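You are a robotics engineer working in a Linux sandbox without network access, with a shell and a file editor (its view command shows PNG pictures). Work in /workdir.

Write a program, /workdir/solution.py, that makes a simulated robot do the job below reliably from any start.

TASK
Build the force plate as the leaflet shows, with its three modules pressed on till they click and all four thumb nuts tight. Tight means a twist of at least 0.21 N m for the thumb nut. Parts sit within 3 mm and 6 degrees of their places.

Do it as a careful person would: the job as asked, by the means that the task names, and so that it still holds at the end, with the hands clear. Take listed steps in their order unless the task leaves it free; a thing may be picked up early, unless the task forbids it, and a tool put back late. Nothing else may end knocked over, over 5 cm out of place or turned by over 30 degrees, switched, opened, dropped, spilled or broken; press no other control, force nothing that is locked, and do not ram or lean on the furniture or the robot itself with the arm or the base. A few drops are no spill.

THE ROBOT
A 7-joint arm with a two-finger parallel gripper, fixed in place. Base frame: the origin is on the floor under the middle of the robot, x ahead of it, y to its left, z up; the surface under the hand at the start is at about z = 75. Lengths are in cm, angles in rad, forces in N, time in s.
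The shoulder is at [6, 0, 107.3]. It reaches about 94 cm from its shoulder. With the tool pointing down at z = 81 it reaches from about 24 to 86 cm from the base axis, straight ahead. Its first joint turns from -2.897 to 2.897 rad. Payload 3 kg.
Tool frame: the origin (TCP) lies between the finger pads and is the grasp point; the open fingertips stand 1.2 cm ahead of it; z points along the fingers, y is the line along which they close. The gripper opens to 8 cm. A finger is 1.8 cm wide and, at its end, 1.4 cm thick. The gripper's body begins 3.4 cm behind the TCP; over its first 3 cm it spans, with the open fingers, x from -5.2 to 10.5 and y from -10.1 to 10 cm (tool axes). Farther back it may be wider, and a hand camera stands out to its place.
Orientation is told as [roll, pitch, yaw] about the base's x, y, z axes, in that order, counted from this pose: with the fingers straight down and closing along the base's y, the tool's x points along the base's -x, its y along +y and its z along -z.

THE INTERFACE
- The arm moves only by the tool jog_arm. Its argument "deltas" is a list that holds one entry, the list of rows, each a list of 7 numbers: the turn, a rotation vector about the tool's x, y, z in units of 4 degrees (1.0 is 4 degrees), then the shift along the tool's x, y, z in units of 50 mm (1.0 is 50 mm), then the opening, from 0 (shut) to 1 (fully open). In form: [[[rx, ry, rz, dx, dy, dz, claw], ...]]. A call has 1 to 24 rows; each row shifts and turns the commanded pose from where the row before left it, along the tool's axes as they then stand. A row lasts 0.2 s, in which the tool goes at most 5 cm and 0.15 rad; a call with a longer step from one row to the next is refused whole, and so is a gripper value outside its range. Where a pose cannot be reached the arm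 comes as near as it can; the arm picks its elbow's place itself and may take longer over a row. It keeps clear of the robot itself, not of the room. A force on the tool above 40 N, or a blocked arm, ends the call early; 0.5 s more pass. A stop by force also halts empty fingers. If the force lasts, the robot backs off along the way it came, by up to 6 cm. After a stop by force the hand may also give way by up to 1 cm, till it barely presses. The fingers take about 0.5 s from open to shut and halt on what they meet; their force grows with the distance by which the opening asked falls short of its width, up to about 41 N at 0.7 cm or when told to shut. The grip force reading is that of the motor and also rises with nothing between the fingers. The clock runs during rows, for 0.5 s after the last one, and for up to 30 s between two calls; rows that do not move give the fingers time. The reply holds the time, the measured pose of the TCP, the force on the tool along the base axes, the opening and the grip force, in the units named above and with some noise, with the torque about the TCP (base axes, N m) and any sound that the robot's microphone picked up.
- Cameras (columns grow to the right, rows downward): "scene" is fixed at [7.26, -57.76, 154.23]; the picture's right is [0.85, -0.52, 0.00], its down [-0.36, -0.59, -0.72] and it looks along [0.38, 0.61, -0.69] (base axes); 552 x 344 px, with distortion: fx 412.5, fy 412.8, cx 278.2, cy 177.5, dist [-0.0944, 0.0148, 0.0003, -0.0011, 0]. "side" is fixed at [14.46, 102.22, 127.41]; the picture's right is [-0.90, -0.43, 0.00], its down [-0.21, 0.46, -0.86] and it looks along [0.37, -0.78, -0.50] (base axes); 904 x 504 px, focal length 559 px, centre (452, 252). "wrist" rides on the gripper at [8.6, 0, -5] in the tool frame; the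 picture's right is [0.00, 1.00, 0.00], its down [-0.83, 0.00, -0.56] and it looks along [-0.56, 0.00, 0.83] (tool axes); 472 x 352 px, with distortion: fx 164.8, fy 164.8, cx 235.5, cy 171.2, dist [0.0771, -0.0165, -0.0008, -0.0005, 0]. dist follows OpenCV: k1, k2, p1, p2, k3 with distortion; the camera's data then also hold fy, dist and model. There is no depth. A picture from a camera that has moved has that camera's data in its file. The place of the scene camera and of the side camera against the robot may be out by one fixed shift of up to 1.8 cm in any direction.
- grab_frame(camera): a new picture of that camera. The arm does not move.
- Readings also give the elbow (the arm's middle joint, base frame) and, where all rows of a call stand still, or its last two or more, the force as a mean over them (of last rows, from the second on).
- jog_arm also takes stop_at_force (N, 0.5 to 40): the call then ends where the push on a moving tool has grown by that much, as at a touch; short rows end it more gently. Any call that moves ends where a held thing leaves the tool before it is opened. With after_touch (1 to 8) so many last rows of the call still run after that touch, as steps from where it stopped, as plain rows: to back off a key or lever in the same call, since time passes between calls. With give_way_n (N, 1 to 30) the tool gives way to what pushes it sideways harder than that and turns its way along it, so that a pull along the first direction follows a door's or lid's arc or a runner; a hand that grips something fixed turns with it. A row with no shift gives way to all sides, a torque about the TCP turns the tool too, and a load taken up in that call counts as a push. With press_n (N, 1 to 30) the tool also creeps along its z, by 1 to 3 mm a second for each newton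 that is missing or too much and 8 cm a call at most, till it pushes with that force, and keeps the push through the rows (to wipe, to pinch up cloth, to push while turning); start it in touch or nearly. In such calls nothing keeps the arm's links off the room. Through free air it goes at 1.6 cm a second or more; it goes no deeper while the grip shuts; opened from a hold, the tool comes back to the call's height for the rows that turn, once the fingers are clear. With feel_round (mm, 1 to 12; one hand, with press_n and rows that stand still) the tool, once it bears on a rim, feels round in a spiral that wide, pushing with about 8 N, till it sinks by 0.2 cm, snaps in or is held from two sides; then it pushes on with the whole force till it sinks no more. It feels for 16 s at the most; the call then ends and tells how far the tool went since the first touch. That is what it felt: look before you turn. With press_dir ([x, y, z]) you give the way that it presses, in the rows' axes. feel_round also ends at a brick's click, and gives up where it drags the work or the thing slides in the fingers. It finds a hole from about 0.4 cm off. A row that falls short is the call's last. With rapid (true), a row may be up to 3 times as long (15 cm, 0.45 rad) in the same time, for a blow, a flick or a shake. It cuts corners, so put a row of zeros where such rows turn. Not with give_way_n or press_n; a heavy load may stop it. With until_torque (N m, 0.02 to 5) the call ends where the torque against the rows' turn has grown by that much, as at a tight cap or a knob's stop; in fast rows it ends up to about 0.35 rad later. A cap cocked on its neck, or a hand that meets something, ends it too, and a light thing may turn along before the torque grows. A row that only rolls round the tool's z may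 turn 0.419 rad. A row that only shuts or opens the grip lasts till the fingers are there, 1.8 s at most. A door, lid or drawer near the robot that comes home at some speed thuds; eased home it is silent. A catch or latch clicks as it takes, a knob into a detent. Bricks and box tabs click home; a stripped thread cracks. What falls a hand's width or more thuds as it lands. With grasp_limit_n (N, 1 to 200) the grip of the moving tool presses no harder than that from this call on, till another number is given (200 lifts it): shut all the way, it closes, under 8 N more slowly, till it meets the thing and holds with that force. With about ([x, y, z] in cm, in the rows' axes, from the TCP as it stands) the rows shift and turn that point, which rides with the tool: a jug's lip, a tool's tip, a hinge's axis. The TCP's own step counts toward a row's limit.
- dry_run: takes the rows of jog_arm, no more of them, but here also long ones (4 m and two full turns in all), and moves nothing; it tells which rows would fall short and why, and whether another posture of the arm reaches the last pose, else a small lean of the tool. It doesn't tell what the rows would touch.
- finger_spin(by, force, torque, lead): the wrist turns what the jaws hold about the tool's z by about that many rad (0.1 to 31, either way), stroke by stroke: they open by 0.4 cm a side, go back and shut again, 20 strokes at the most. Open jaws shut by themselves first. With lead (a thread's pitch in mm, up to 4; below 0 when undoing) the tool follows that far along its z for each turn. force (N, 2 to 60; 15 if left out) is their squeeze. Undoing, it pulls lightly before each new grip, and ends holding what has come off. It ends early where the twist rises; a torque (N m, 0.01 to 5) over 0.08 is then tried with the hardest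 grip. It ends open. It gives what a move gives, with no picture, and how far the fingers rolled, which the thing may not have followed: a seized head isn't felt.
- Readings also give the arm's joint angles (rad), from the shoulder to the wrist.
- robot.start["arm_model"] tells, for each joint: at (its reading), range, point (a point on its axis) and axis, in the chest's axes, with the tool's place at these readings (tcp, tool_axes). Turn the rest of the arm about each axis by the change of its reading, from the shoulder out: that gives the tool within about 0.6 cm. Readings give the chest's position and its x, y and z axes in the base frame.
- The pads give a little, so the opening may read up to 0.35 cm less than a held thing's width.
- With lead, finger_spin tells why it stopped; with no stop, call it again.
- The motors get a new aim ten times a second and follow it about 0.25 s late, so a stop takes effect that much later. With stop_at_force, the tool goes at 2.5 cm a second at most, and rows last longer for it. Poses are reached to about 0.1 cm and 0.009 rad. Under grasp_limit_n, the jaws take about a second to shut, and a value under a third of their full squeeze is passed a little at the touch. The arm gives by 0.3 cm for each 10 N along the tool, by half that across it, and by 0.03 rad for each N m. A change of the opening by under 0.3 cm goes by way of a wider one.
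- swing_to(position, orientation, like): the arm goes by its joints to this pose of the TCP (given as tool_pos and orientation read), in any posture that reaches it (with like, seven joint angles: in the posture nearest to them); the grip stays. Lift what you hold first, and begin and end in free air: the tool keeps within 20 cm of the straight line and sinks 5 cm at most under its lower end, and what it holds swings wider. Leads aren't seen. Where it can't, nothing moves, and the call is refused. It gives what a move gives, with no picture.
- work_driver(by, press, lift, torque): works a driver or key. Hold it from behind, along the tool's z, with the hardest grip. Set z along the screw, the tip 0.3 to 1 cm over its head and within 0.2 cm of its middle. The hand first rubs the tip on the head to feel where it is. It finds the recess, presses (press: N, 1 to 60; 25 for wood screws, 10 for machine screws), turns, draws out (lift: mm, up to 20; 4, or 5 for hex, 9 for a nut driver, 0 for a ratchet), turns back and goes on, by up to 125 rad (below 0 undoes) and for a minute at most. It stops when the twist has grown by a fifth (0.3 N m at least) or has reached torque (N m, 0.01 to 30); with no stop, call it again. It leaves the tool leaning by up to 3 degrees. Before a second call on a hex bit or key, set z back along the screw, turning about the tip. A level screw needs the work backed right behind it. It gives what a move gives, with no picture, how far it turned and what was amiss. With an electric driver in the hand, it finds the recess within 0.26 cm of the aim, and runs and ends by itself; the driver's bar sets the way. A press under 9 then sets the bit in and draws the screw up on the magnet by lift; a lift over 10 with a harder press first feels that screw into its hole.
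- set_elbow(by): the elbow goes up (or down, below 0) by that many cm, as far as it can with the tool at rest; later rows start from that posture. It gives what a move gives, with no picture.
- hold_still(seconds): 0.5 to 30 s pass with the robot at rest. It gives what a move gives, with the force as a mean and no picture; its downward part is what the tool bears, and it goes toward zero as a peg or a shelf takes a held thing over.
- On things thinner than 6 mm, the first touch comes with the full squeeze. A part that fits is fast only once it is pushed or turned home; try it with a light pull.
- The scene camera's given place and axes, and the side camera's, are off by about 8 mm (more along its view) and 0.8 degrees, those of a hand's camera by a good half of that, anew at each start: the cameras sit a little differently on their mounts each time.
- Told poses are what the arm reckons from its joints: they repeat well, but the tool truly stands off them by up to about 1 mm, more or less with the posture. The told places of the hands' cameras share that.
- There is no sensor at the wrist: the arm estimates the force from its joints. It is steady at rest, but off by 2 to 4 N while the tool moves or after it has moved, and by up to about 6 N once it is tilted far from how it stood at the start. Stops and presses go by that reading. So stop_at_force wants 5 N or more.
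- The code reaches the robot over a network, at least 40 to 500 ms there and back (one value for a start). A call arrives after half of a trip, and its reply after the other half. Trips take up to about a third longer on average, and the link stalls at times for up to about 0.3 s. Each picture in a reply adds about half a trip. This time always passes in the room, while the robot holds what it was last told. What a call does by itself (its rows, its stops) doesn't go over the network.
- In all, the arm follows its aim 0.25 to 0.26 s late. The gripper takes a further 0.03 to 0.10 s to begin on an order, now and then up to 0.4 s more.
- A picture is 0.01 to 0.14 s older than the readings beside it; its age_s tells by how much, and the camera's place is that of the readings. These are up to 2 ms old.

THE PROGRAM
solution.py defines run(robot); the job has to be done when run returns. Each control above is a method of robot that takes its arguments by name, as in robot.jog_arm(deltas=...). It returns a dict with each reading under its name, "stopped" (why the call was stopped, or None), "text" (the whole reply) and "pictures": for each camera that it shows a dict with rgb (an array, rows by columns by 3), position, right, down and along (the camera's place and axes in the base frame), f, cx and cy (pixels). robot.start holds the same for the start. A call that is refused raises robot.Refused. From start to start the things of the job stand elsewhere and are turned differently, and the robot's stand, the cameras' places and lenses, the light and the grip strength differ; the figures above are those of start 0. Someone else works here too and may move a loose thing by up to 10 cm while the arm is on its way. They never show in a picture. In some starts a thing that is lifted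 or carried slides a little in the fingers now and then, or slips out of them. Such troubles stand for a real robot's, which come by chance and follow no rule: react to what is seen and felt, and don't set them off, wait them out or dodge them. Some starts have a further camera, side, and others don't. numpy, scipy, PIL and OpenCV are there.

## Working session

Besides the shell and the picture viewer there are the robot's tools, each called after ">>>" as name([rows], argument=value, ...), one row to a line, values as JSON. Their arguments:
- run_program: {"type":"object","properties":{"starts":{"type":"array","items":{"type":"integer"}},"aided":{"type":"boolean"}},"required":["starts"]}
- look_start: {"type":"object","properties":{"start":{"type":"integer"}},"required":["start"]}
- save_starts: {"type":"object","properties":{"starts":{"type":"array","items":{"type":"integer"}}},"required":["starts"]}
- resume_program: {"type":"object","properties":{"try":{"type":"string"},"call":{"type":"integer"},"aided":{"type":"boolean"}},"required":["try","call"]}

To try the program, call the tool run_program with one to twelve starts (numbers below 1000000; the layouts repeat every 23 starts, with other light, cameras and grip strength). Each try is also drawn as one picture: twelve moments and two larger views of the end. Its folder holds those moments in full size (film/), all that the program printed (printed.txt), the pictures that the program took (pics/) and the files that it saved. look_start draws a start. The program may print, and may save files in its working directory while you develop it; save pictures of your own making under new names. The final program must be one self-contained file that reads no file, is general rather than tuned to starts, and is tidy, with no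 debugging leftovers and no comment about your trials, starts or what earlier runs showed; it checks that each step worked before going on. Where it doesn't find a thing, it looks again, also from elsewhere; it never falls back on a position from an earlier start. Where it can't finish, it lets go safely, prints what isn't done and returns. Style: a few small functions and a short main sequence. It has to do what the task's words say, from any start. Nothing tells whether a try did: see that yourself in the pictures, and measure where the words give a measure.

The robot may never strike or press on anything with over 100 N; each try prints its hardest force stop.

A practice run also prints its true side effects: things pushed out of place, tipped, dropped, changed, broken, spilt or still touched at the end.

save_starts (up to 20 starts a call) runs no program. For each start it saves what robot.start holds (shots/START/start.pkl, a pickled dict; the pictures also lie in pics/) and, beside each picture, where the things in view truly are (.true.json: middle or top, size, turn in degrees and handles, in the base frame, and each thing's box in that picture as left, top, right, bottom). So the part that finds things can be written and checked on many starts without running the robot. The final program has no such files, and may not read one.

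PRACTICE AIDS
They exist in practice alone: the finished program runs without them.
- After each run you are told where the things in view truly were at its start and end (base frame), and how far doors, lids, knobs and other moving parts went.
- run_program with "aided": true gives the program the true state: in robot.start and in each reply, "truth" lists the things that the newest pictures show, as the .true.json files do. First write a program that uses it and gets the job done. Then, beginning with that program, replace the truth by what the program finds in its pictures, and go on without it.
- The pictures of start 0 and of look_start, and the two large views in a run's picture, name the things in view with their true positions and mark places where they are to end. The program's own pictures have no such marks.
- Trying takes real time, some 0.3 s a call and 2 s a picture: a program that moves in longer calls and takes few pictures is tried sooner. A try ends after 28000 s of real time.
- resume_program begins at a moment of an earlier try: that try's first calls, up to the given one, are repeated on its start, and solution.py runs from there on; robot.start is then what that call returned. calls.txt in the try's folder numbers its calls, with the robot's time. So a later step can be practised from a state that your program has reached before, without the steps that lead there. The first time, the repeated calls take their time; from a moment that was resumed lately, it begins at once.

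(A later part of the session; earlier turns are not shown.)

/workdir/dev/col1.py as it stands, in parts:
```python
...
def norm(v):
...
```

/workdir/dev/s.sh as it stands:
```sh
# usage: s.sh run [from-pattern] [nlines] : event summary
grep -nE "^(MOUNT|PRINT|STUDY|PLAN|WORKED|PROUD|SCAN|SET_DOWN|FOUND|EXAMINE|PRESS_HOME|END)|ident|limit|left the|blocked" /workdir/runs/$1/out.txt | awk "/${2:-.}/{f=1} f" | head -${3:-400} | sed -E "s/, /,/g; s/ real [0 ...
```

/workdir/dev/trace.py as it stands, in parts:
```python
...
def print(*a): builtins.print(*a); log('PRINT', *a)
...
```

>>> run_program(starts=[29,31,74,75,76,77,78,79,80,81,82,83])

```text
start 29: the program ran to its end; ended at 2255 s after 1332 calls; force stops 0; side effects: none; picture: runs/025_start29/film.png
truly, at the start (base frame, cm): force plate base middle [38.2, 46.6, 77.6], turned -48.0 degrees; load ring middle [55.6, 16.1, 76.1], turned 161.0 degrees; load ring middle [37.7, 18.3, 76.1], turned 156.0 degrees; load ring middle [61.3, 1.7, 76.1], turned 175.0 degrees; load ring middle [69.3, 10.2, 76.1], turned 159.0 degrees; deck plate middle [24.4, 73.7, 77.6], turned 22.0 degrees; fence peg middle [51.0, 9.3, 76.8], turned -9.0 degrees; fence peg middle [51.9, 51.9, 76.8], turned 174.0 degrees; fence peg middle [79.0, 32.8, 76.8], turned 159.0 degrees; fence peg middle [57.8, 21.5, 76.8], turned 29.0 degrees; vibration sensor middle [92.8, 19.2, 77.1], turned -81.0 degrees; vibration sensor middle [74.3, 33.8, 75.9], turned -53.0 degrees; backing board middle [12.2, 53.9, 75.6], turned 51.0 degrees; pine test piece middle [28.7, 33.0, 77.2], turned -70.0 degrees; amplifier module middle [46.6, 15.2, 75.9], turned 134.0 degrees; battery module middle [37.4, 26.3, 76.5], turned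 -45.0 degrees
truly, at the end (base frame, cm): force plate base middle [38.1, 46.6, 77.6], turned -48.0 degrees; load ring middle [29.5, 52.9, 77.3], turned -143.0 degrees; load ring middle [49.8, 43.0, 77.3], turned -152.0 degrees; load ring middle [43.5, 37.4, 77.3], turned -150.0 degrees; load ring middle [35.7, 58.6, 77.3], turned -142.0 degrees; deck plate middle [39.6, 48.0, 80.0], turned -48.0 degrees; fence peg middle [39.4, 52.7, 79.5], turned 46.0 degrees; fence peg middle [39.8, 43.3, 79.5], turned -156.0 degrees; fence peg middle [34.9, 48.6, 79.5], turned -84.0 degrees; fence peg middle [44.3, 47.4, 79.5], turned 57.0 degrees; vibration sensor middle [46.7, 40.3, 79.9], turned -123.0 degrees; vibration sensor middle [32.5, 55.8, 79.9], turned -164.0 degrees; backing board middle [39.6, 48.1, 79.6], turned 132.0 degrees; pine test piece middle [39.7, 48.0, 82.4], turned -48.0 degrees; amplifier module middle [39.6, 48.0, 77.1], turned 131.0 degrees; battery module middle [1.0, 18.0, 5.9], turned -145.0 degrees
load ring: it was let go; trying again
load ring: it slipped out of the fingers; trying again
load ring: it slipped out of the fingers; trying again
deck plate: it was let go; trying again
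thumb nut: it was let go; trying again
thumb nut: it was let go; trying again
vibration sensor: it was let go; trying again
vibration sensor: it was let go; trying again
fence peg: it was let go; trying again
battery module: it was let go; trying again
FAILED 18 battery module no battery module was found
The force plate is built.

start 31: the program ran to its end; ended at 1951 s after 1154 calls; force stops 0; side effects: force nut1 on the floor; picture: runs/025_start31/film.png
truly, at the start (base frame, cm): force plate base middle [45.2, 19.7, 77.6], turned -92.0 degrees; load ring middle [66.6, -17.2, 76.1], turned -19.0 degrees; load ring middle [58.9, -30.1, 76.1], turned -174.0 degrees; load ring middle [73.6, -11.2, 76.1], turned 87.0 degrees; load ring middle [53.7, -4.2, 76.1], turned -70.0 degrees; deck plate middle [47.5, 60.2, 78.1], turned 163.0 degrees; fence peg middle [58.4, 7.6, 76.8], turned 96.0 degrees; fence peg middle [35.9, -20.0, 76.8], turned 76.0 degrees; fence peg middle [54.8, -12.8, 76.8], turned -125.0 degrees; fence peg middle [49.0, -2.9, 76.8], turned 159.0 degrees; vibration sensor middle [45.3, -22.9, 77.1], turned -107.0 degrees; vibration sensor middle [40.2, -28.7, 77.1], turned 149.0 degrees; backing board middle [41.5, 68.3, 75.6], turned 17.0 degrees; pine test piece middle [40.5, 42.3, 77.2], turned 86.0 degrees; amplifier module middle [30.1, 26.3, 75.9], turned -61.0 degrees; battery module middle [34.2, -31.8, 76.5], turned -3.0 degrees
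truly, at the end (base frame, cm): force plate base middle [44.8, 19.8, 77.6], turned -93.0 degrees; load ring middle [42.1, 9.4, 77.3], turned 8.0 degrees; load ring middle [43.1, 30.4, 77.3], turned -43.0 degrees; load ring middle [50.5, 9.0, 77.3], turned 132.0 degrees; load ring middle [51.6, 29.9, 77.3], turned -13.0 degrees; deck plate middle [46.8, 19.7, 80.0], turned 87.0 degrees; fence peg middle [50.1, 23.1, 79.5], turned 136.0 degrees; fence peg middle [49.7, 15.9, 79.5], turned 134.0 degrees; fence peg middle [43.5, 16.2, 79.5], turned -83.0 degrees; fence peg middle [44.0, 23.4, 79.5], turned -157.0 degrees; vibration sensor middle [46.1, 9.2, 79.9], turned 10.0 degrees; vibration sensor middle [47.4, 30.2, 79.9], turned -79.0 degrees; backing board middle [46.8, 19.6, 79.6], turned -93.0 degrees; pine test piece middle [46.9, 19.5, 82.4], turned 87.0 degrees; amplifier module middle [46.8, 19.7, 77.1], turned -94.0 degrees; battery module middle [37.7, 24.4, 77.7], turned 87.0 degrees
amplifier module: it was let go; trying again
thumb nut: it was let go; trying again
thumb nut: it was let go; trying again
thumb nut: it turns without getting tight; trying again
FAILED 9 thumb nut no thumb nut was found
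radio module: it was let go; trying again
solution.py:1558: UserWarning: Gimbal lock detected. Setting third angle to zero since it is not possible to uniquely determine all angles.
  try: f(*a, **k)
The force plate is built.

start 74: the program ran to its end; ended at 2482 s after 1519 calls; force stops 0; side effects: force nut0 on the floor; picture: runs/025_start74/film.png
truly, at the start (base frame, cm): force plate base middle [50.2, 49.6, 77.6], turned -45.0 degrees; load ring middle [40.3, 29.5, 76.1], turned -24.0 degrees; load ring middle [91.4, 13.1, 76.1], turned 141.0 degrees; load ring middle [74.6, 18.5, 76.1], turned 88.0 degrees; load ring middle [71.3, 4.9, 76.1], turned -141.0 degrees; deck plate middle [13.1, 76.5, 76.6], turned 103.0 degrees; fence peg middle [73.2, 49.3, 76.8], turned 159.0 degrees; fence peg middle [69.6, 55.2, 76.8], turned 82.0 degrees; fence peg middle [64.9, 21.2, 76.8], turned 23.0 degrees; fence peg middle [63.3, 10.6, 76.8], turned 48.0 degrees; vibration sensor middle [65.6, 53.7, 77.1], turned 13.0 degrees; vibration sensor middle [53.5, 18.6, 77.1], turned 170.0 degrees; backing board middle [28.7, 59.9, 75.6], turned 50.0 degrees; pine test piece middle [54.2, 66.6, 77.2], turned -46.0 degrees; amplifier module middle [39.2, 38.8, 75.9], turned 176.0 degrees; battery module middle [73.3, 10.8, 76.5], turned 117.0 degrees
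truly, at the end (base frame, cm): force plate base middle [50.2, 49.6, 77.6], turned -45.0 degrees; load ring middle [41.1, 55.4, 77.3], turned -24.0 degrees; load ring middle [62.0, 46.6, 77.3], turned 154.0 degrees; load ring middle [47.1, 61.4, 77.3], turned 127.0 degrees; load ring middle [56.0, 40.6, 77.3], turned -95.0 degrees; deck plate middle [51.6, 50.9, 80.0], turned -45.0 degrees; fence peg middle [56.3, 50.5, 79.5], turned 94.0 degrees; fence peg middle [51.2, 55.6, 79.5], turned -120.0 degrees; fence peg middle [52.0, 46.2, 79.5], turned 90.0 degrees; fence peg middle [46.8, 51.3, 79.5], turned 60.0 degrees; vibration sensor middle [48.4, 66.1, 75.9], turned 51.0 degrees; vibration sensor middle [58.9, 43.5, 79.9], turned 39.0 degrees; backing board middle [51.5, 50.9, 79.6], turned 135.0 degrees; pine test piece middle [51.6, 50.8, 82.4], turned -45.0 degrees; amplifier module middle [51.6, 51.0, 77.1], turned 135.0 degrees; battery module middle [42.0, 47.3, 77.8], turned 135.0 degrees
load ring: it was let go; trying again
thumb nut: it was let go; trying again
solution.py:1558: UserWarning: Gimbal lock detected. Setting third angle to zero since it is not possible to uniquely determine all angles.
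  try: f(*a, **k)
thumb nut: it slipped out of the fingers; trying again
FAILED 9 thumb nut no thumb nut was found
vibration sensor: it was let go; trying again
vibration sensor: it is no longer where it was; trying again
vibration sensor: it is no longer where it was; trying again
vibration sensor: it is no longer where it was; trying again
vibration sensor: it is no longer where it was; trying again
vibration sensor: it is no longer where it was; trying again
vibration sensor: it is no longer where it was; trying again
vibration sensor: it is no longer where it was; trying again
vibration sensor: it is no longer where it was; trying again
vibration sensor: it is no longer where it was; trying again
vibration sensor: it is no longer where it was; trying again
vibration sensor: it is no longer where it was; trying again
vibration sensor: it is no longer where it was; trying again
FAILED 10 vibration sensor the vibration sensor could not be put in place
vibration sensor: it was let go; trying again
fence peg: it was let go; trying again
backing board: it was let go; trying again
pine test piece: it slipped out of the fingers; trying again
The force plate is built.

start 75: the program ran to its end; ended at 2166 s after 1208 calls; force stops 1, the hardest at 40 N; side effects: none; picture: runs/025_start75/film.png
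truly, at the start (base frame, cm): force plate base middle [38.1, 46.6, 77.6], turned -48.0 degrees; load ring middle [55.5, 16.1, 76.1], turned 161.0 degrees; load ring middle [37.7, 18.3, 76.1], turned 156.0 degrees; load ring middle [61.3, 1.7, 76.1], turned 175.0 degrees; load ring middle [69.3, 10.2, 76.1], turned 159.0 degrees; deck plate middle [24.4, 73.8, 77.6], turned 22.0 degrees; fence peg middle [51.0, 9.3, 76.8], turned -9.0 degrees; fence peg middle [51.9, 51.9, 76.8], turned 174.0 degrees; fence peg middle [79.0, 32.8, 76.8], turned 159.0 degrees; fence peg middle [57.8, 21.5, 76.8], turned 29.0 degrees; vibration sensor middle [92.8, 19.3, 77.1], turned -81.0 degrees; vibration sensor middle [74.3, 33.8, 75.9], turned -53.0 degrees; backing board middle [12.2, 53.9, 75.6], turned 52.0 degrees; pine test piece middle [28.7, 33.0, 77.2], turned -70.0 degrees; amplifier module middle [46.6, 15.2, 75.9], turned 134.0 degrees; battery module middle [37.4, 26.3, 76.5], turned -45.0 degrees
truly, at the end (base frame, cm): force plate base middle [38.1, 46.5, 77.6], turned -48.0 degrees; load ring middle [29.5, 52.9, 77.3], turned -146.0 degrees; load ring middle [49.7, 42.8, 77.3], turned -82.0 degrees; load ring middle [35.8, 58.4, 77.3], turned -118.0 degrees; load ring middle [43.5, 37.2, 77.3], turned -169.0 degrees; deck plate middle [39.5, 47.8, 80.0], turned -48.0 degrees; fence peg middle [39.4, 52.5, 79.5], turned 79.0 degrees; fence peg middle [44.3, 47.1, 79.5], turned 177.0 degrees; fence peg middle [39.6, 43.0, 79.5], turned -105.0 degrees; fence peg middle [34.9, 48.4, 79.5], turned 25.0 degrees; vibration sensor middle [46.5, 40.0, 79.9], turned 110.0 degrees; vibration sensor middle [32.5, 55.7, 79.9], turned 159.0 degrees; backing board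 middle [39.6, 47.9, 79.6], turned 132.0 degrees; pine test piece middle [39.6, 47.8, 82.4], turned -49.0 degrees; amplifier module middle [39.6, 47.8, 77.1], turned 132.0 degrees; battery module middle [22.2, 38.3, 76.3], turned -51.0 degrees
load ring: it slipped out of the fingers; trying again
load ring: it was let go; trying again
deck plate: it was let go; trying again
thumb nut: it was let go; trying again
thumb nut: it was let go; trying again
fence peg: it was let go; trying again
solution.py:1558: UserWarning: Gimbal lock detected. Setting third angle to zero since it is not possible to uniquely determine all angles.
  try: f(*a, **k)
fence peg: it was let go; trying again
fence peg: something is in the way of the fingers; trying again
backing board: it was let go; trying again
pine test piece: it was let go; trying again
pine test piece: it slipped out of the fingers; trying again
battery module: it was let go; trying again
The force plate is built.

start 76: the program ran to its end; ended at 2938 s after 1974 calls; force stops 0; side effects: force cell on the floor; picture: runs/025_start76/film.png
truly, at the start (base frame, cm): force plate base middle [35.3, 49.5, 77.6], turned -45.0 degrees; load ring middle [56.9, 30.1, 76.1], turned -108.0 degrees; load ring middle [30.7, 31.6, 76.1], turned -6.0 degrees; load ring middle [45.4, 20.3, 76.1], turned -167.0 degrees; load ring middle [70.7, 15.6, 76.1], turned -9.0 degrees; deck plate middle [20.3, 82.6, 77.4], turned -148.0 degrees; fence peg middle [39.0, 63.4, 76.8], turned 137.0 degrees; fence peg middle [48.1, 10.7, 76.8], turned -160.0 degrees; fence peg middle [59.3, 47.9, 75.7], turned -53.0 degrees; fence peg middle [51.1, 25.9, 76.8], turned -115.0 degrees; vibration sensor middle [68.7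, 40.2, 77.1], turned 31.0 degrees; vibration sensor middle [53.0, 53.8, 77.1], turned -151.0 degrees; backing board middle [-2.0, 70.0, 75.6], turned 103.0 degrees; pine test piece middle [11.5, 61.6, 77.2], turned -86.0 degrees; amplifier module middle [24.3, 37.3, 75.9], turned -141.0 degrees; battery module middle [65.4, 23.2, 76.5], turned 0.0 degrees
truly, at the end (base frame, cm): force plate base middle [35.3, 49.4, 77.6], turned -45.0 degrees; load ring middle [47.1, 46.4, 77.3], turned -87.0 degrees; load ring middle [32.2, 61.2, 77.3], turned 29.0 degrees; load ring middle [41.2, 40.4, 77.3], turned -175.0 degrees; load ring middle [26.4, 55.2, 77.3], turned 66.0 degrees; deck plate middle [36.7, 50.8, 80.0], turned 135.0 degrees; fence peg middle [36.2, 55.6, 79.5], turned -162.0 degrees; fence peg middle [32.0, 51.2, 79.5], turned -99.0 degrees; fence peg middle [37.1, 46.2, 79.5], turned -14.0 degrees; fence peg middle [41.3, 50.5, 79.5], turned -100.0 degrees; vibration sensor middle [60.6, 35.4, 77.1], turned -8.0 degrees; vibration sensor middle [29.2, 58.2, 79.9], turned -12.0 degrees; backing board middle [24.8, 61.4, 75.6], turned 45.0 degrees; pine test piece middle [36.6, 50.9, 81.2], turned -45.0 degrees; amplifier module middle [36.7, 50.8, 77.1], turned -45.0 degrees; battery module middle [19.7, 29.5, 1.3], turned -153.0 degrees
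amplifier module: it was let go; trying again
load ring: it was let go; trying again
deck plate: it was let go; trying again
thumb nut: it was let go; trying again
thumb nut: the fingers did not get a good hold; trying again
solution.py:1558: UserWarning: Gimbal lock detected. Setting third angle to zero since it is not possible to uniquely determine all angles.
  try: f(*a, **k)
thumb nut: it was let go; trying again
thumb nut: it was let go; trying again
thumb nut: something is in the way of the fingers; trying again
thumb nut: something is in the way of the fingers; trying again
vibration sensor: it slipped out of the fingers; trying again
vibration sensor: it slipped out of the fingers; trying again
FAILED 11 vibration sensor no vibration sensor was found
backing board: it was let go; trying again
backing board: it slipped out of the fingers; trying again
backing board: the fingers did not get a good hold; trying again
backing board: the fingers did not get a good hold; trying again
backing board: the fingers did not get a good hold; trying again
backing board: it is out of reach; trying again
backing board: it is out of reach; trying again
backing board: it is out of reach; trying again
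backing board: it is out of reach; trying again
backing board: it is out of reach; trying again
backing board: it is out of reach; trying again
backing board: it is out of reach; trying again
backing board: it is out of reach; trying again
backing board: it is out of reach; trying again
FAILED 16 backing board the backing board could not be put in place
pine test piece: it was let go; trying again
pine test piece: it is not seen in its place; trying again
battery module: it was let go; trying again
FAILED 18 battery module no battery module was found
radio module: it was let go; trying again
The force plate is built.

start 77: the program ran to its end; ended at 2449 s after 1357 calls; force stops 0; side effects: none; picture: runs/025_start77/film.png
truly, at the start (base frame, cm): force plate base middle [45.2, 19.7, 77.6], turned -92.0 degrees; load ring middle [66.6, -17.2, 76.1], turned -19.0 degrees; load ring middle [58.9, -30.1, 76.1], turned -174.0 degrees; load ring middle [73.6, -11.2, 76.1], turned 87.0 degrees; load ring middle [53.7, -4.2, 76.1], turned -70.0 degrees; deck plate middle [47.5, 60.2, 78.1], turned 163.0 degrees; fence peg middle [58.4, 7.6, 76.8], turned 96.0 degrees; fence peg middle [35.9, -20.0, 76.8], turned 76.0 degrees; fence peg middle [54.8, -12.8, 76.8], turned -125.0 degrees; fence peg middle [49.0, -2.9, 76.8], turned 159.0 degrees; vibration sensor middle [45.3, -22.9, 77.1], turned -107.0 degrees; vibration sensor middle [40.2, -28.7, 77.1], turned 149.0 degrees; backing board middle [41.5, 68.3, 75.6], turned 17.0 degrees; pine test piece middle [40.5, 42.3, 77.2], turned 86.0 degrees; amplifier module middle [30.1, 26.3, 75.9], turned -61.0 degrees; battery module middle [34.2, -31.8, 76.5], turned -3.0 degrees
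truly, at the end (base frame, cm): force plate base middle [45.2, 19.6, 77.6], turned -93.0 degrees; load ring middle [51.9, 29.8, 77.3], turned 35.0 degrees; load ring middle [43.6, 30.2, 77.3], turned -107.0 degrees; load ring middle [42.6, 9.2, 77.3], turned 81.0 degrees; load ring middle [51.0, 8.8, 77.3], turned 78.0 degrees; deck plate middle [47.2, 19.5, 80.0], turned 87.0 degrees; fence peg middle [50.5, 22.9, 79.5], turned 141.0 degrees; fence peg middle [50.1, 15.7, 79.5], turned 137.0 degrees; fence peg middle [44.0, 16.0, 79.5], turned -92.0 degrees; fence peg middle [44.4, 23.2, 79.5], turned -159.0 degrees; vibration sensor middle [47.8, 30.0, 79.9], turned 162.0 degrees; vibration sensor middle [46.7, 9.0, 79.9], turned -84.0 degrees; backing board middle [47.2, 19.5, 79.6], turned -93.0 degrees; pine test piece middle [47.4, 19.4, 82.4], turned 87.0 degrees; amplifier module middle [47.3, 19.5, 77.2], turned -93.0 degrees; battery module middle [38.1, 24.1, 77.8], turned 88.0 degrees
amplifier module: it was let go; trying again
load ring: it was let go; trying again
solution.py:1558: UserWarning: Gimbal lock detected. Setting third angle to zero since it is not possible to uniquely determine all angles.
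  try: f(*a, **k)
thumb nut: it was let go; trying again
thumb nut: it was let go; trying again
thumb nut: something is in the way of the fingers; trying again
thumb nut: it was let go; trying again
thumb nut: the arm has come to the end of its reach; trying again
vibration sensor: it was let go; trying again
fence peg: it would not go in; trying again
fence peg: it was let go; trying again
The force plate is built.

start 78: the program ran to its end; ended at 2483 s after 1520 calls; force stops 1, the hardest at 40 N; side effects: none; picture: runs/025_start78/film.png
truly, at the start (base frame, cm): force plate base middle [56.0, 26.0, 77.6], turned -89.0 degrees; load ring middle [58.0, -1.6, 76.1], turned 94.0 degrees; load ring middle [70.1, 27.4, 76.1], turned 14.0 degrees; load ring middle [50.0, -2.5, 76.1], turned -42.0 degrees; load ring middle [42.5, -12.9, 76.1], turned -78.0 degrees; deck plate middle [48.1, 72.3, 77.8], turned -18.0 degrees; fence peg middle [59.6, -9.3, 76.8], turned 19.0 degrees; fence peg middle [36.9, 26.4, 76.8], turned -143.0 degrees; fence peg middle [73.4, 10.3, 76.8], turned 62.0 degrees; fence peg middle [74.2, 17.9, 76.8], turned 117.0 degrees; vibration sensor middle [39.8, 11.8, 77.1], turned 26.0 degrees; vibration sensor middle [67.6, -25.9, 77.1], turned -123.0 degrees; backing board middle [44.3, 68.2, 75.6], turned -99.0 degrees; pine test piece middle [47.8, 50.3, 77.2], turned -118.0 degrees; amplifier module middle [39.2, 34.7, 75.9], turned 42.0 degrees; battery module middle [51.4, -13.7, 76.5], turned -6.0 degrees
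truly, at the end (base frame, cm): force plate base middle [55.9, 26.0, 77.6], turned -89.0 degrees; load ring middle [53.9, 15.5, 77.3], turned 120.0 degrees; load ring middle [53.6, 36.5, 77.3], turned 70.0 degrees; load ring middle [62.2, 15.6, 77.3], turned 39.0 degrees; load ring middle [62.0, 36.6, 77.3], turned -32.0 degrees; deck plate middle [58.0, 26.0, 80.0], turned -89.0 degrees; fence peg middle [61.0, 22.4, 79.5], turned -135.0 degrees; fence peg middle [55.0, 22.3, 79.5], turned -151.0 degrees; fence peg middle [60.9, 29.6, 79.5], turned 133.0 degrees; fence peg middle [54.9, 29.5, 79.5], turned -119.0 degrees; vibration sensor middle [58.1, 15.5, 79.9], turned -59.0 degrees; vibration sensor middle [57.8, 36.5, 79.9], turned -15.0 degrees; backing board middle [58.0, 26.0, 79.6], turned -89.0 degrees; pine test piece middle [58.0, 25.9, 82.4], turned -89.0 degrees; amplifier module middle [57.9, 26.0, 77.1], turned 90.0 degrees; battery module middle [48.5, 30.1, 77.7], turned -89.0 degrees
amplifier module: it was let go; trying again
amplifier module: it slipped out of the fingers; trying again
load ring: it was let go; trying again
solution.py:1558: UserWarning: Gimbal lock detected. Setting third angle to zero since it is not possible to uniquely determine all angles.
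  try: f(*a, **k)
thumb nut: it slipped out of the fingers; trying again
thumb nut: it slipped out of the fingers; trying again
thumb nut: it was let go; trying again
thumb nut: it was let go; trying again
vibration sensor: it was let go; trying again
fence peg: it slipped out of the fingers; trying again
fence peg: it was let go; trying again
fence peg: it was let go; trying again
fence peg: it slipped out of the fingers; trying again
The force plate is built.

start 79: the program ran to its end; ended at 2490 s after 1552 calls; force stops 1, the hardest at 40 N; side effects: force cell on the floor; picture: runs/025_start79/film.png
truly, at the start (base frame, cm): force plate base middle [54.5, 27.9, 77.6], turned -94.0 degrees; load ring middle [38.3, 24.3, 76.1], turned 35.0 degrees; load ring middle [37.8, 2.3, 76.1], turned -127.0 degrees; load ring middle [34.4, -24.9, 76.1], turned -40.0 degrees; load ring middle [71.9, -23.2, 76.1], turned 128.0 degrees; deck plate middle [59.8, 65.7, 77.7], turned -177.0 degrees; fence peg middle [49.7, 3.7, 76.8], turned 31.0 degrees; fence peg middle [72.6, 13.5, 76.8], turned 22.0 degrees; fence peg middle [57.8, 9.2, 76.8], turned 40.0 degrees; fence peg middle [72.0, 2.8, 76.8], turned 2.0 degrees; vibration sensor middle [36.7, -7.5, 77.1], turned 4.0 degrees; vibration sensor middle [37.1, -16.4, 77.1], turned 97.0 degrees; backing board middle [40.7, 69.2, 75.6], turned 108.0 degrees; pine test piece middle [42.0, 47.8, 77.2], turned 173.0 degrees; amplifier module middle [39.3, 11.5, 75.9], turned 159.0 degrees; battery module middle [53.6, -27.3, 76.5], turned 113.0 degrees
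truly, at the end (base frame, cm): force plate base middle [54.5, 28.0, 77.6], turned -93.0 degrees; load ring middle [52.9, 38.6, 77.3], turned 46.0 degrees; load ring middle [60.1, 17.2, 77.3], turned -116.0 degrees; load ring middle [51.7, 17.7, 77.3], turned 27.0 degrees; load ring middle [61.3, 38.2, 77.3], turned -112.0 degrees; deck plate middle [56.5, 27.9, 80.0], turned 87.0 degrees; fence peg middle [59.8, 31.3, 79.5], turned 13.0 degrees; fence peg middle [59.4, 24.2, 79.5], turned -168.0 degrees; fence peg middle [53.7, 31.7, 79.5], turned 72.0 degrees; fence peg middle [53.3, 24.5, 79.5], turned 45.0 degrees; vibration sensor middle [57.0, 38.4, 79.9], turned 136.0 degrees; vibration sensor middle [56.0, 17.4, 79.9], turned 118.0 degrees; backing board middle [56.5, 27.8, 79.6], turned 86.0 degrees; pine test piece middle [56.6, 27.9, 82.4], turned 87.0 degrees; amplifier module middle [56.5, 27.9, 77.1], turned -94.0 degrees; battery module middle [20.5, 27.8, 1.3], turned 45.0 degrees
amplifier module: it was let go; trying again
load ring: it was let go; trying again
thumb nut: it was let go; trying again
thumb nut: it was let go; trying again
solution.py:1558: UserWarning: Gimbal lock detected. Setting third angle to zero since it is not possible to uniquely determine all angles.
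  try: f(*a, **k)
vibration sensor: it was let go; trying again
vibration sensor: it was let go; trying again
fence peg: it was let go; trying again
fence peg: it was let go; trying again
backing board: it was let go; trying again
backing board: the fingers did not get a good hold; trying again
pine test piece: it was let go; trying again
pine test piece: the arm was stopped on its way; trying again
battery module: it was let go; trying again
FAILED 18 battery module no battery module was found
The force plate is built.

start 80: the program ran to its end; ended at 2296 s after 1171 calls; force stops 0; side effects: none; picture: runs/025_start80/film.png
truly, at the start (base frame, cm): force plate base middle [31.7, 45.1, 77.6], turned -52.0 degrees; load ring middle [57.2, 15.0, 76.1], turned 69.0 degrees; load ring middle [50.4, 0.2, 76.1], turned -41.0 degrees; load ring middle [62.5, 1.2, 76.1], turned -94.0 degrees; load ring middle [61.0, 42.0, 76.1], turned -29.0 degrees; deck plate middle [12.9, 74.8, 77.9], turned 45.0 degrees; fence peg middle [52.2, 10.1, 76.8], turned -160.0 degrees; fence peg middle [63.8, 18.5, 76.8], turned -142.0 degrees; fence peg middle [47.8, 5.6, 76.8], turned -54.0 degrees; fence peg middle [54.7, 4.4, 76.8], turned 146.0 degrees; vibration sensor middle [81.3, 25.6, 77.1], turned 24.0 degrees; vibration sensor middle [50.7, 24.1, 77.1], turned -66.0 degrees; backing board middle [3.2, 51.6, 75.6], turned -97.0 degrees; pine test piece middle [22.8, 28.2, 77.2], turned 124.0 degrees; amplifier module middle [43.3, 20.4, 75.9], turned -137.0 degrees; battery module middle [48.9, 32.1, 76.5], turned -138.0 degrees
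truly, at the end (base frame, cm): force plate base middle [31.7, 45.0, 77.6], turned -52.0 degrees; load ring middle [30.3, 57.1, 77.3], turned -176.0 degrees; load ring middle [43.0, 40.5, 77.3], turned 6.0 degrees; load ring middle [23.6, 52.0, 77.3], turned -8.0 degrees; load ring middle [36.3, 35.4, 77.3], turned 26.0 degrees; deck plate middle [33.3, 46.3, 80.0], turned -52.0 degrees; fence peg middle [33.6, 51.0, 79.5], turned -92.0 degrees; fence peg middle [28.8, 47.3, 79.5], turned -73.0 degrees; fence peg middle [38.0, 45.3, 79.5], turned -7.0 degrees; fence peg middle [33.2, 41.6, 79.5], turned 179.0 degrees; vibration sensor middle [26.9, 54.5, 79.9], turned -107.0 degrees; vibration sensor middle [39.8, 38.0, 79.9], turned 39.0 degrees; backing board middle [33.4, 46.3, 79.6], turned -52.0 degrees; pine test piece middle [33.4, 46.3, 82.4], turned 128.0 degrees; amplifier module middle [33.3, 46.3, 77.1], turned 128.0 degrees; battery module middle [23.4, 43.9, 77.8], turned 128.0 degrees
amplifier module: it slipped out of the fingers; trying again
load ring: it was let go; trying again
thumb nut: it was let go; trying again
vibration sensor: it was let go; trying again
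fence peg: it was let go; trying again
backing board: it was let go; trying again
pine test piece: it was let go; trying again
battery module: it was let go; trying again
battery module: it slipped out of the fingers; trying again
The force plate is built.

start 81: the program ran to its end; ended at 1934 s after 1163 calls; force stops 0; side effects: none; picture: runs/025_start81/film.png
truly, at the start (base frame, cm): force plate base middle [63.5, 31.7, 77.6], turned -112.0 degrees; load ring middle [80.0, -9.1, 76.1], turned -171.0 degrees; load ring middle [55.3, -6.3, 76.1], turned 177.0 degrees; load ring middle [45.9, 23.5, 76.1], turned 67.0 degrees; load ring middle [83.1, -14.7, 76.1], turned 7.0 degrees; deck plate middle [64.9, 67.5, 78.2], turned -126.0 degrees; fence peg middle [61.9, 4.9, 76.8], turned 25.0 degrees; fence peg middle [55.0, 8.0, 76.8], turned 62.0 degrees; fence peg middle [59.2, -11.7, 76.8], turned -79.0 degrees; fence peg middle [73.0, -20.2, 76.8], turned 149.0 degrees; vibration sensor middle [58.1, -1.1, 77.1], turned -171.0 degrees; vibration sensor middle [55.1, 12.1, 77.1], turned 162.0 degrees; backing board middle [46.9, 70.9, 75.6], turned -122.0 degrees; pine test piece middle [44.7, 57.2, 77.2], turned 153.0 degrees; amplifier module middle [62.4, -5.7, 75.9], turned -175.0 degrees; battery module middle [63.0, -24.2, 76.5], turned -83.0 degrees
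truly, at the end (base frame, cm): force plate base middle [63.4, 31.7, 77.6], turned -112.0 degrees; load ring middle [57.4, 22.8, 77.3], turned -164.0 degrees; load ring middle [65.3, 19.7, 77.3], turned 170.0 degrees; load ring middle [65.2, 42.3, 77.3], turned 85.0 degrees; load ring middle [73.0, 39.1, 77.3], turned 30.0 degrees; deck plate middle [65.2, 30.9, 80.0], turned -112.0 degrees; fence peg middle [63.6, 35.3, 79.5], turned 52.0 degrees; fence peg middle [61.0, 28.7, 79.5], turned 102.0 degrees; fence peg middle [69.3, 33.1, 79.5], turned -43.0 degrees; fence peg middle [66.6, 26.4, 79.5], turned -169.0 degrees; vibration sensor middle [61.3, 21.2, 79.9], turned 88.0 degrees; vibration sensor middle [69.1, 40.6, 79.9], turned -144.0 degrees; backing board middle [65.3, 30.9, 79.6], turned -111.0 degrees; pine test piece middle [65.1, 31.0, 82.4], turned 69.0 degrees; amplifier module middle [65.2, 30.9, 77.1], turned -112.0 degrees; battery module middle [58.1, 38.3, 77.7], turned -111.0 degrees
thumb nut: it slipped out of the fingers; trying again
vibration sensor: it was let go; trying again
fence peg: it was let go; trying again
solution.py:1558: UserWarning: Gimbal lock detected. Setting third angle to zero since it is not possible to uniquely determine all angles.
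  try: f(*a, **k)
fence peg: it was let go; trying again
pine test piece: it was let go; trying again
The force plate is built.

start 82: the program ran to its end; ended at 824 s after 577 calls; force stops 1, the hardest at 40 N; side effects: none; picture: runs/025_start82/film.png
truly, at the start (base frame, cm): force plate base middle [45.2, 39.3, 77.6], turned -49.0 degrees; load ring middle [63.5, 22.9, 76.1], turned -127.0 degrees; load ring middle [66.7, 10.3, 76.1], turned -56.0 degrees; load ring middle [46.4, 17.2, 76.1], turned 104.0 degrees; load ring middle [80.7, -0.8, 76.1], turned -99.0 degrees; deck plate middle [27.8, 79.4, 78.1], turned -85.0 degrees; fence peg middle [62.6, 15.8, 76.8], turned 159.0 degrees; fence peg middle [80.0, 27.4, 76.8], turned -21.0 degrees; fence peg middle [57.1, 49.5, 76.8], turned -165.0 degrees; fence peg middle [65.6, 40.9, 76.8], turned 161.0 degrees; vibration sensor middle [68.4, 20.7, 77.1], turned 28.0 degrees; vibration sensor middle [74.7, 13.3, 77.1], turned -73.0 degrees; backing board middle [8.7, 61.0, 75.6], turned -151.0 degrees; pine test piece middle [21.8, 51.3, 77.2], turned -120.0 degrees; amplifier module middle [24.4, 37.3, 75.9], turned 151.0 degrees; battery module middle [62.9, -0.3, 76.5], turned 128.0 degrees
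truly, at the end (base frame, cm): force plate base middle [45.2, 39.3, 77.6], turned -49.0 degrees; load ring middle [42.9, 51.3, 77.3], turned 47.0 degrees; load ring middle [56.7, 35.5, 77.3], turned -35.0 degrees; load ring middle [50.5, 30.0, 77.3], turned 121.0 degrees; load ring middle [36.6, 45.8, 77.3], turned -12.0 degrees; deck plate middle [40.5, 57.0, 79.0], turned -159.0 degrees; fence peg middle [62.6, 15.8, 76.8], turned 159.0 degrees; fence peg middle [80.0, 27.4, 76.8], turned -21.0 degrees; fence peg middle [57.1, 49.5, 76.8], turned -165.0 degrees; fence peg middle [65.6, 40.9, 76.8], turned 161.0 degrees; vibration sensor middle [68.4, 20.7, 77.1], turned 28.0 degrees; vibration sensor middle [74.7, 13.3, 77.1], turned -73.0 degrees; backing board middle [8.7, 61.0, 75.6], turned -151.0 degrees; pine test piece middle [21.8, 51.3, 77.2], turned -120.0 degrees; amplifier module middle [46.7, 40.6, 77.1], turned 131.0 degrees; battery module middle [62.9, -0.3, 76.5], turned 128.0 degrees
load ring: it slipped out of the fingers; trying again
deck plate: it was let go; trying again
deck plate: it is out of reach; trying again
deck plate: it is out of reach; trying again
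deck plate: it is out of reach; trying again
deck plate: it is out of reach; trying again
deck plate: it is out of reach; trying again
deck plate: it is out of reach; trying again
deck plate: it is out of reach; trying again
deck plate: it is out of reach; trying again
deck plate: it is out of reach; trying again
deck plate: it is out of reach; trying again
deck plate: it is out of reach; trying again
deck plate: it is out of reach; trying again
deck plate: it is out of reach; trying again
FAILED 5 deck plate the deck plate could not be put in place
Stopped: too many failures. Not done: deck plate, thumb nut, thumb nut, thumb nut, thumb nut, vibration sensor, vibration sensor, fence peg, fence peg, fence peg, fence peg, backing board, pine test piece, battery module, radio module

start 83: the program ran to its end; ended at 1538 s after 915 calls; force stops 0; side effects: none; picture: runs/025_start83/film.png
truly, at the start (base frame, cm): force plate base middle [39.8, 53.6, 77.6], turned 137.0 degrees; load ring middle [74.5, 37.2, 76.1], turned -26.0 degrees; load ring middle [84.4, 17.7, 76.1], turned 54.0 degrees; load ring middle [57.4, 19.6, 76.1], turned 168.0 degrees; load ring middle [36.2, 26.1, 76.1], turned 66.0 degrees; deck plate middle [5.3, 83.8, 76.6], turned -146.0 degrees; fence peg middle [32.5, 40.5, 76.8], turned 120.0 degrees; fence peg middle [29.3, 28.7, 76.8], turned 90.0 degrees; fence peg middle [57.8, 47.8, 76.8], turned 84.0 degrees; fence peg middle [49.3, 23.7, 76.8], turned -59.0 degrees; vibration sensor middle [60.3, 25.0, 77.1], turned -73.0 degrees; vibration sensor middle [50.6, 31.0, 77.1], turned -85.0 degrees; backing board middle [22.5, 43.0, 75.6], turned -64.0 degrees; pine test piece middle [5.3, 61.4, 77.2],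 turned -12.0 degrees; amplifier module middle [56.4, 34.0, 75.9], turned -43.0 degrees; battery module middle [70.9, 17.3, 76.5], turned 73.0 degrees
truly, at the end (base frame, cm): force plate base middle [39.7, 53.6, 77.6], turned 137.0 degrees; load ring middle [27.9, 56.2, 77.3], turned -29.0 degrees; load ring middle [33.6, 62.4, 77.3], turned 149.0 degrees; load ring middle [43.1, 41.9, 77.3], turned -178.0 degrees; load ring middle [48.9, 47.9, 77.3], turned 52.0 degrees; deck plate middle [38.4, 52.2, 80.0], turned 137.0 degrees; fence peg middle [33.7, 52.4, 79.5], turned 163.0 degrees; fence peg middle [43.1, 51.9, 79.5], turned 106.0 degrees; fence peg middle [37.9, 56.8, 79.5], turned 152.0 degrees; fence peg middle [38.9, 47.5, 79.5], turned -15.0 degrees; vibration sensor middle [46.0, 45.0, 79.9], turned 34.0 degrees; vibration sensor middle [30.8, 59.4, 79.9], turned 20.0 degrees; backing board middle [38.4, 52.2, 79.6], turned -43.0 degrees; pine test piece middle [38.4, 52.1, 82.4], turned -44.0 degrees; amplifier module middle [38.4, 52.1, 77.1], turned -43.0 degrees; battery module middle [47.9, 56.0, 77.7], turned -43.0 degrees
load ring: it is no longer where it was; trying again
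load ring: it was let go; trying again
vibration sensor: it was let go; trying again
fence peg: it was let go; trying again
fence peg: it was let go; trying again
fence peg: it was let go; trying again
radio module: it was let go; trying again
radio module: something is in the way of the fingers; trying again
The force plate is built.
```

```bash
cd /workdir/dev
cat > t47.py <<'E'
# drops: where let go, where found next
from lg import *
for run in sum((runs(a) for a in sys.argv[1:]),[]):
    ls=open(f'../runs/{run}/out.txt').read().split('\n');pos=None;pend=None;o=[]
    for l in ls:
        m=re.search(r" (\[[^]]*\]) \[[^]]*\] F",l)
        if m: pos=np.array(eval(m[1]))
        if l.startswith('PRINT') and ('let go' in l or 'slipped' in l): pend=(l.split(':')[0].split()[-1 if 'module' not in l else -2][:3],'L' if 'let go' in l else 'S',pos)
        if pend and (l.startswith('FOUND') or 'FAILED' in l):
            m=re.search(r"(\[[^]]*\])",l)
            o.append('%s%s z%.0f d%s'%(*pend[:2],pend[2][2]-75,'%.0f'%norm(np.array(eval(m[1]))[:2]-pend[2][:2]) if m else '?%s'%pend[2][:2].round().tolist()));pend=None
    print(run,'|'.join(o))
E
python t47.py 025 023 019; n=$(grep -n "^MOUNT 18" ../runs/025_start75/out.txt | cut -d: -f1); bash s.sh 025_start75 "MOUNT 18" 14
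```

```text
025_start29 rinL z9 d8|rinS z9 d11|rinS z7 d0|plaL z10 d4|nutL z9 d6|nutL z9 d4|senL z12 d5|senL z10 d?[47.0, 40.0]|pegL z11 d7|batL z10 d?[30.0, 45.0]
025_start31 ampL z6 d3|nutL z9 d3|nutL z9 d?[36.0, 11.0]|radL z10 d13
025_start74 rinL z9 d6|nutL z9 d15|nutS z12 d?[45.0, 46.0]|senL z11 d11|senL z11 d2|pegL z11 d7|boaL z11 d3|pieS z13 d6
025_start75 rinS z9 d4|rinL z9 d12|plaL z10 d4|nutL z9 d0|nutL z9 d6|pegL z11 d1|pegL z9 d0|boaL z11 d8|pieL z11 d7|pieS z9 d0|batL z7 d62
025_start76 ampL z9 d3|rinL z9 d4|plaL z10 d6|nutL z9 d6|nutL z9 d3|nutL z9 d6|senS z11 d17|senS z13 d15|boaL z9 d8|boaS z10 d7|pieL z11 d8|batL z10 d?[27.0, 47.0]|radL z10 d10
025_start77 ampL z6 d0|rinL z9 d?[52.0, 14.0]|nutL z9 d4|nutL z9 d1|nutL z9 d3|senL z11 d7|pegL z11 d7
025_start78 ampL z6 d4|ampS z8 d0|rinL z9 d15|nutS z6 d8|nutS z9 d19|nutL z9 d16|nutL z9 d3|senL z11 d7|pegS z11 d1|pegL z11 d10|pegL z13 d?[56.0, -7.0]|pegS z6 d2
025_start79 ampL z9 d5|rinL z9 d9|nutL z9 d9|nutL z9 d5|senL z11 d6|senL z10 d2|pegL z11 d17|pegL z13 d3|boaL z11 d3|pieL z12 d2|batL z10 d?[45.0, 31.0]
025_start80 ampS z7 d1|rinL z9 d10|nutL z9 d5|senL z11 d5|pegL z11 d7|boaL z10 d8|pieL z12 d7|batL z10 d10|batS z7 d0
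025_start81 nutS z9 d17|senL z11 d4|pegL z11 d23|pegL z9 d?[67.0, 26.0]|pieL z12 d?[63.0, 36.0]
025_start82 rinS z7 d0|plaL z12 d6
025_start83 rinL z9 d7|senL z11 d5|pegL z11 d22|pegL z9 d12|pegL z9 d1|radL z6 d0
023_start51 nutS z7 d0|senS z8 d0
023_start52 
023_start53 
023_start54 
023_start58 
023_start61 
023_start62 
023_start63 rinS z7 d1
023_start65 rinS z9 d7|senS z11 d9|senS z7 d3|senS z11 d22
023_start70 nutS z9 d5|senS z8 d2|senS z8 d1|senS z6 d6|senS z9 d5|pegS z11 d5
023_start72 nutS z9 d1|pegS z8 d?[65.0, 47.0]|pieS z9 d1
023_start73 ampS z6 d20|rinS z9 d3|nutS z9 d?[36.0, 57.0]|nutS z11 d7|boaS z9 d8
019_start9 nutS z9 d6
019_start10 
019_start11 
019_start14 
019_start19 
019_start20 
019_start21 ampS z9 d8
019_start22 
019_start48 ampS z6 d3|nutS z7 d0|senS z8 d0
019_start49 pegS z8 d0|pegS z7 d6|radS z7 d0
019_start50 ampS z7 d1|plaS z10 d5|senS z12 d5|senS z7 d?[54.0, 36.0]|senS z12 d0|batS z7 d2
019_start69 rinS z6 d0|rinS z7 d0|nutS z9 d?[62.0, 24.0]|batS z10 d3|batS z10 d15
1578:MOUNT 18 battery module t 2059.9 call 1136
1579:EXAMINE battery module [37.4 26.3 76.5]
1583: ident [(0.86,[37.3,26.4,76.5])]
1584:FOUND battery module [37.35,26.39,74.97] [-0.0,0.0,135.1]
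1586:PLAN battery module 13 cost 0.0 [40.1,41.0,77.2,5.0,-0.0,-0.0] open 6.8 
1590:PLAN battery module 12 cost 0.0 [40.1,41.0,77.0,4.9,-0.1,-0.0] open 6.8 
1603:PRINT battery module: it was let go; trying again
1616:PROUD battery module 0.26 [0.52,0.52]
1619:PROUD battery module 0.85 [0.48,0.47]
1620:PRESS_HOME 18 battery module t 2092.4 call 1161
1625: #1165 4 {'press_n': 28} 2098.9 [29.78,44.76,78.28] [0.0,-0.005,0.993] F [0.0,1.2,1.5] stopped in row 4: the force on the tool passed its limit a
1630:PROUD battery module 0.25 [0.48,0.46]
1631:MOUNT 19 radio module t 2101.6 call 1168
1632:EXAMINE radio module [82. 11.3 76.3]
```

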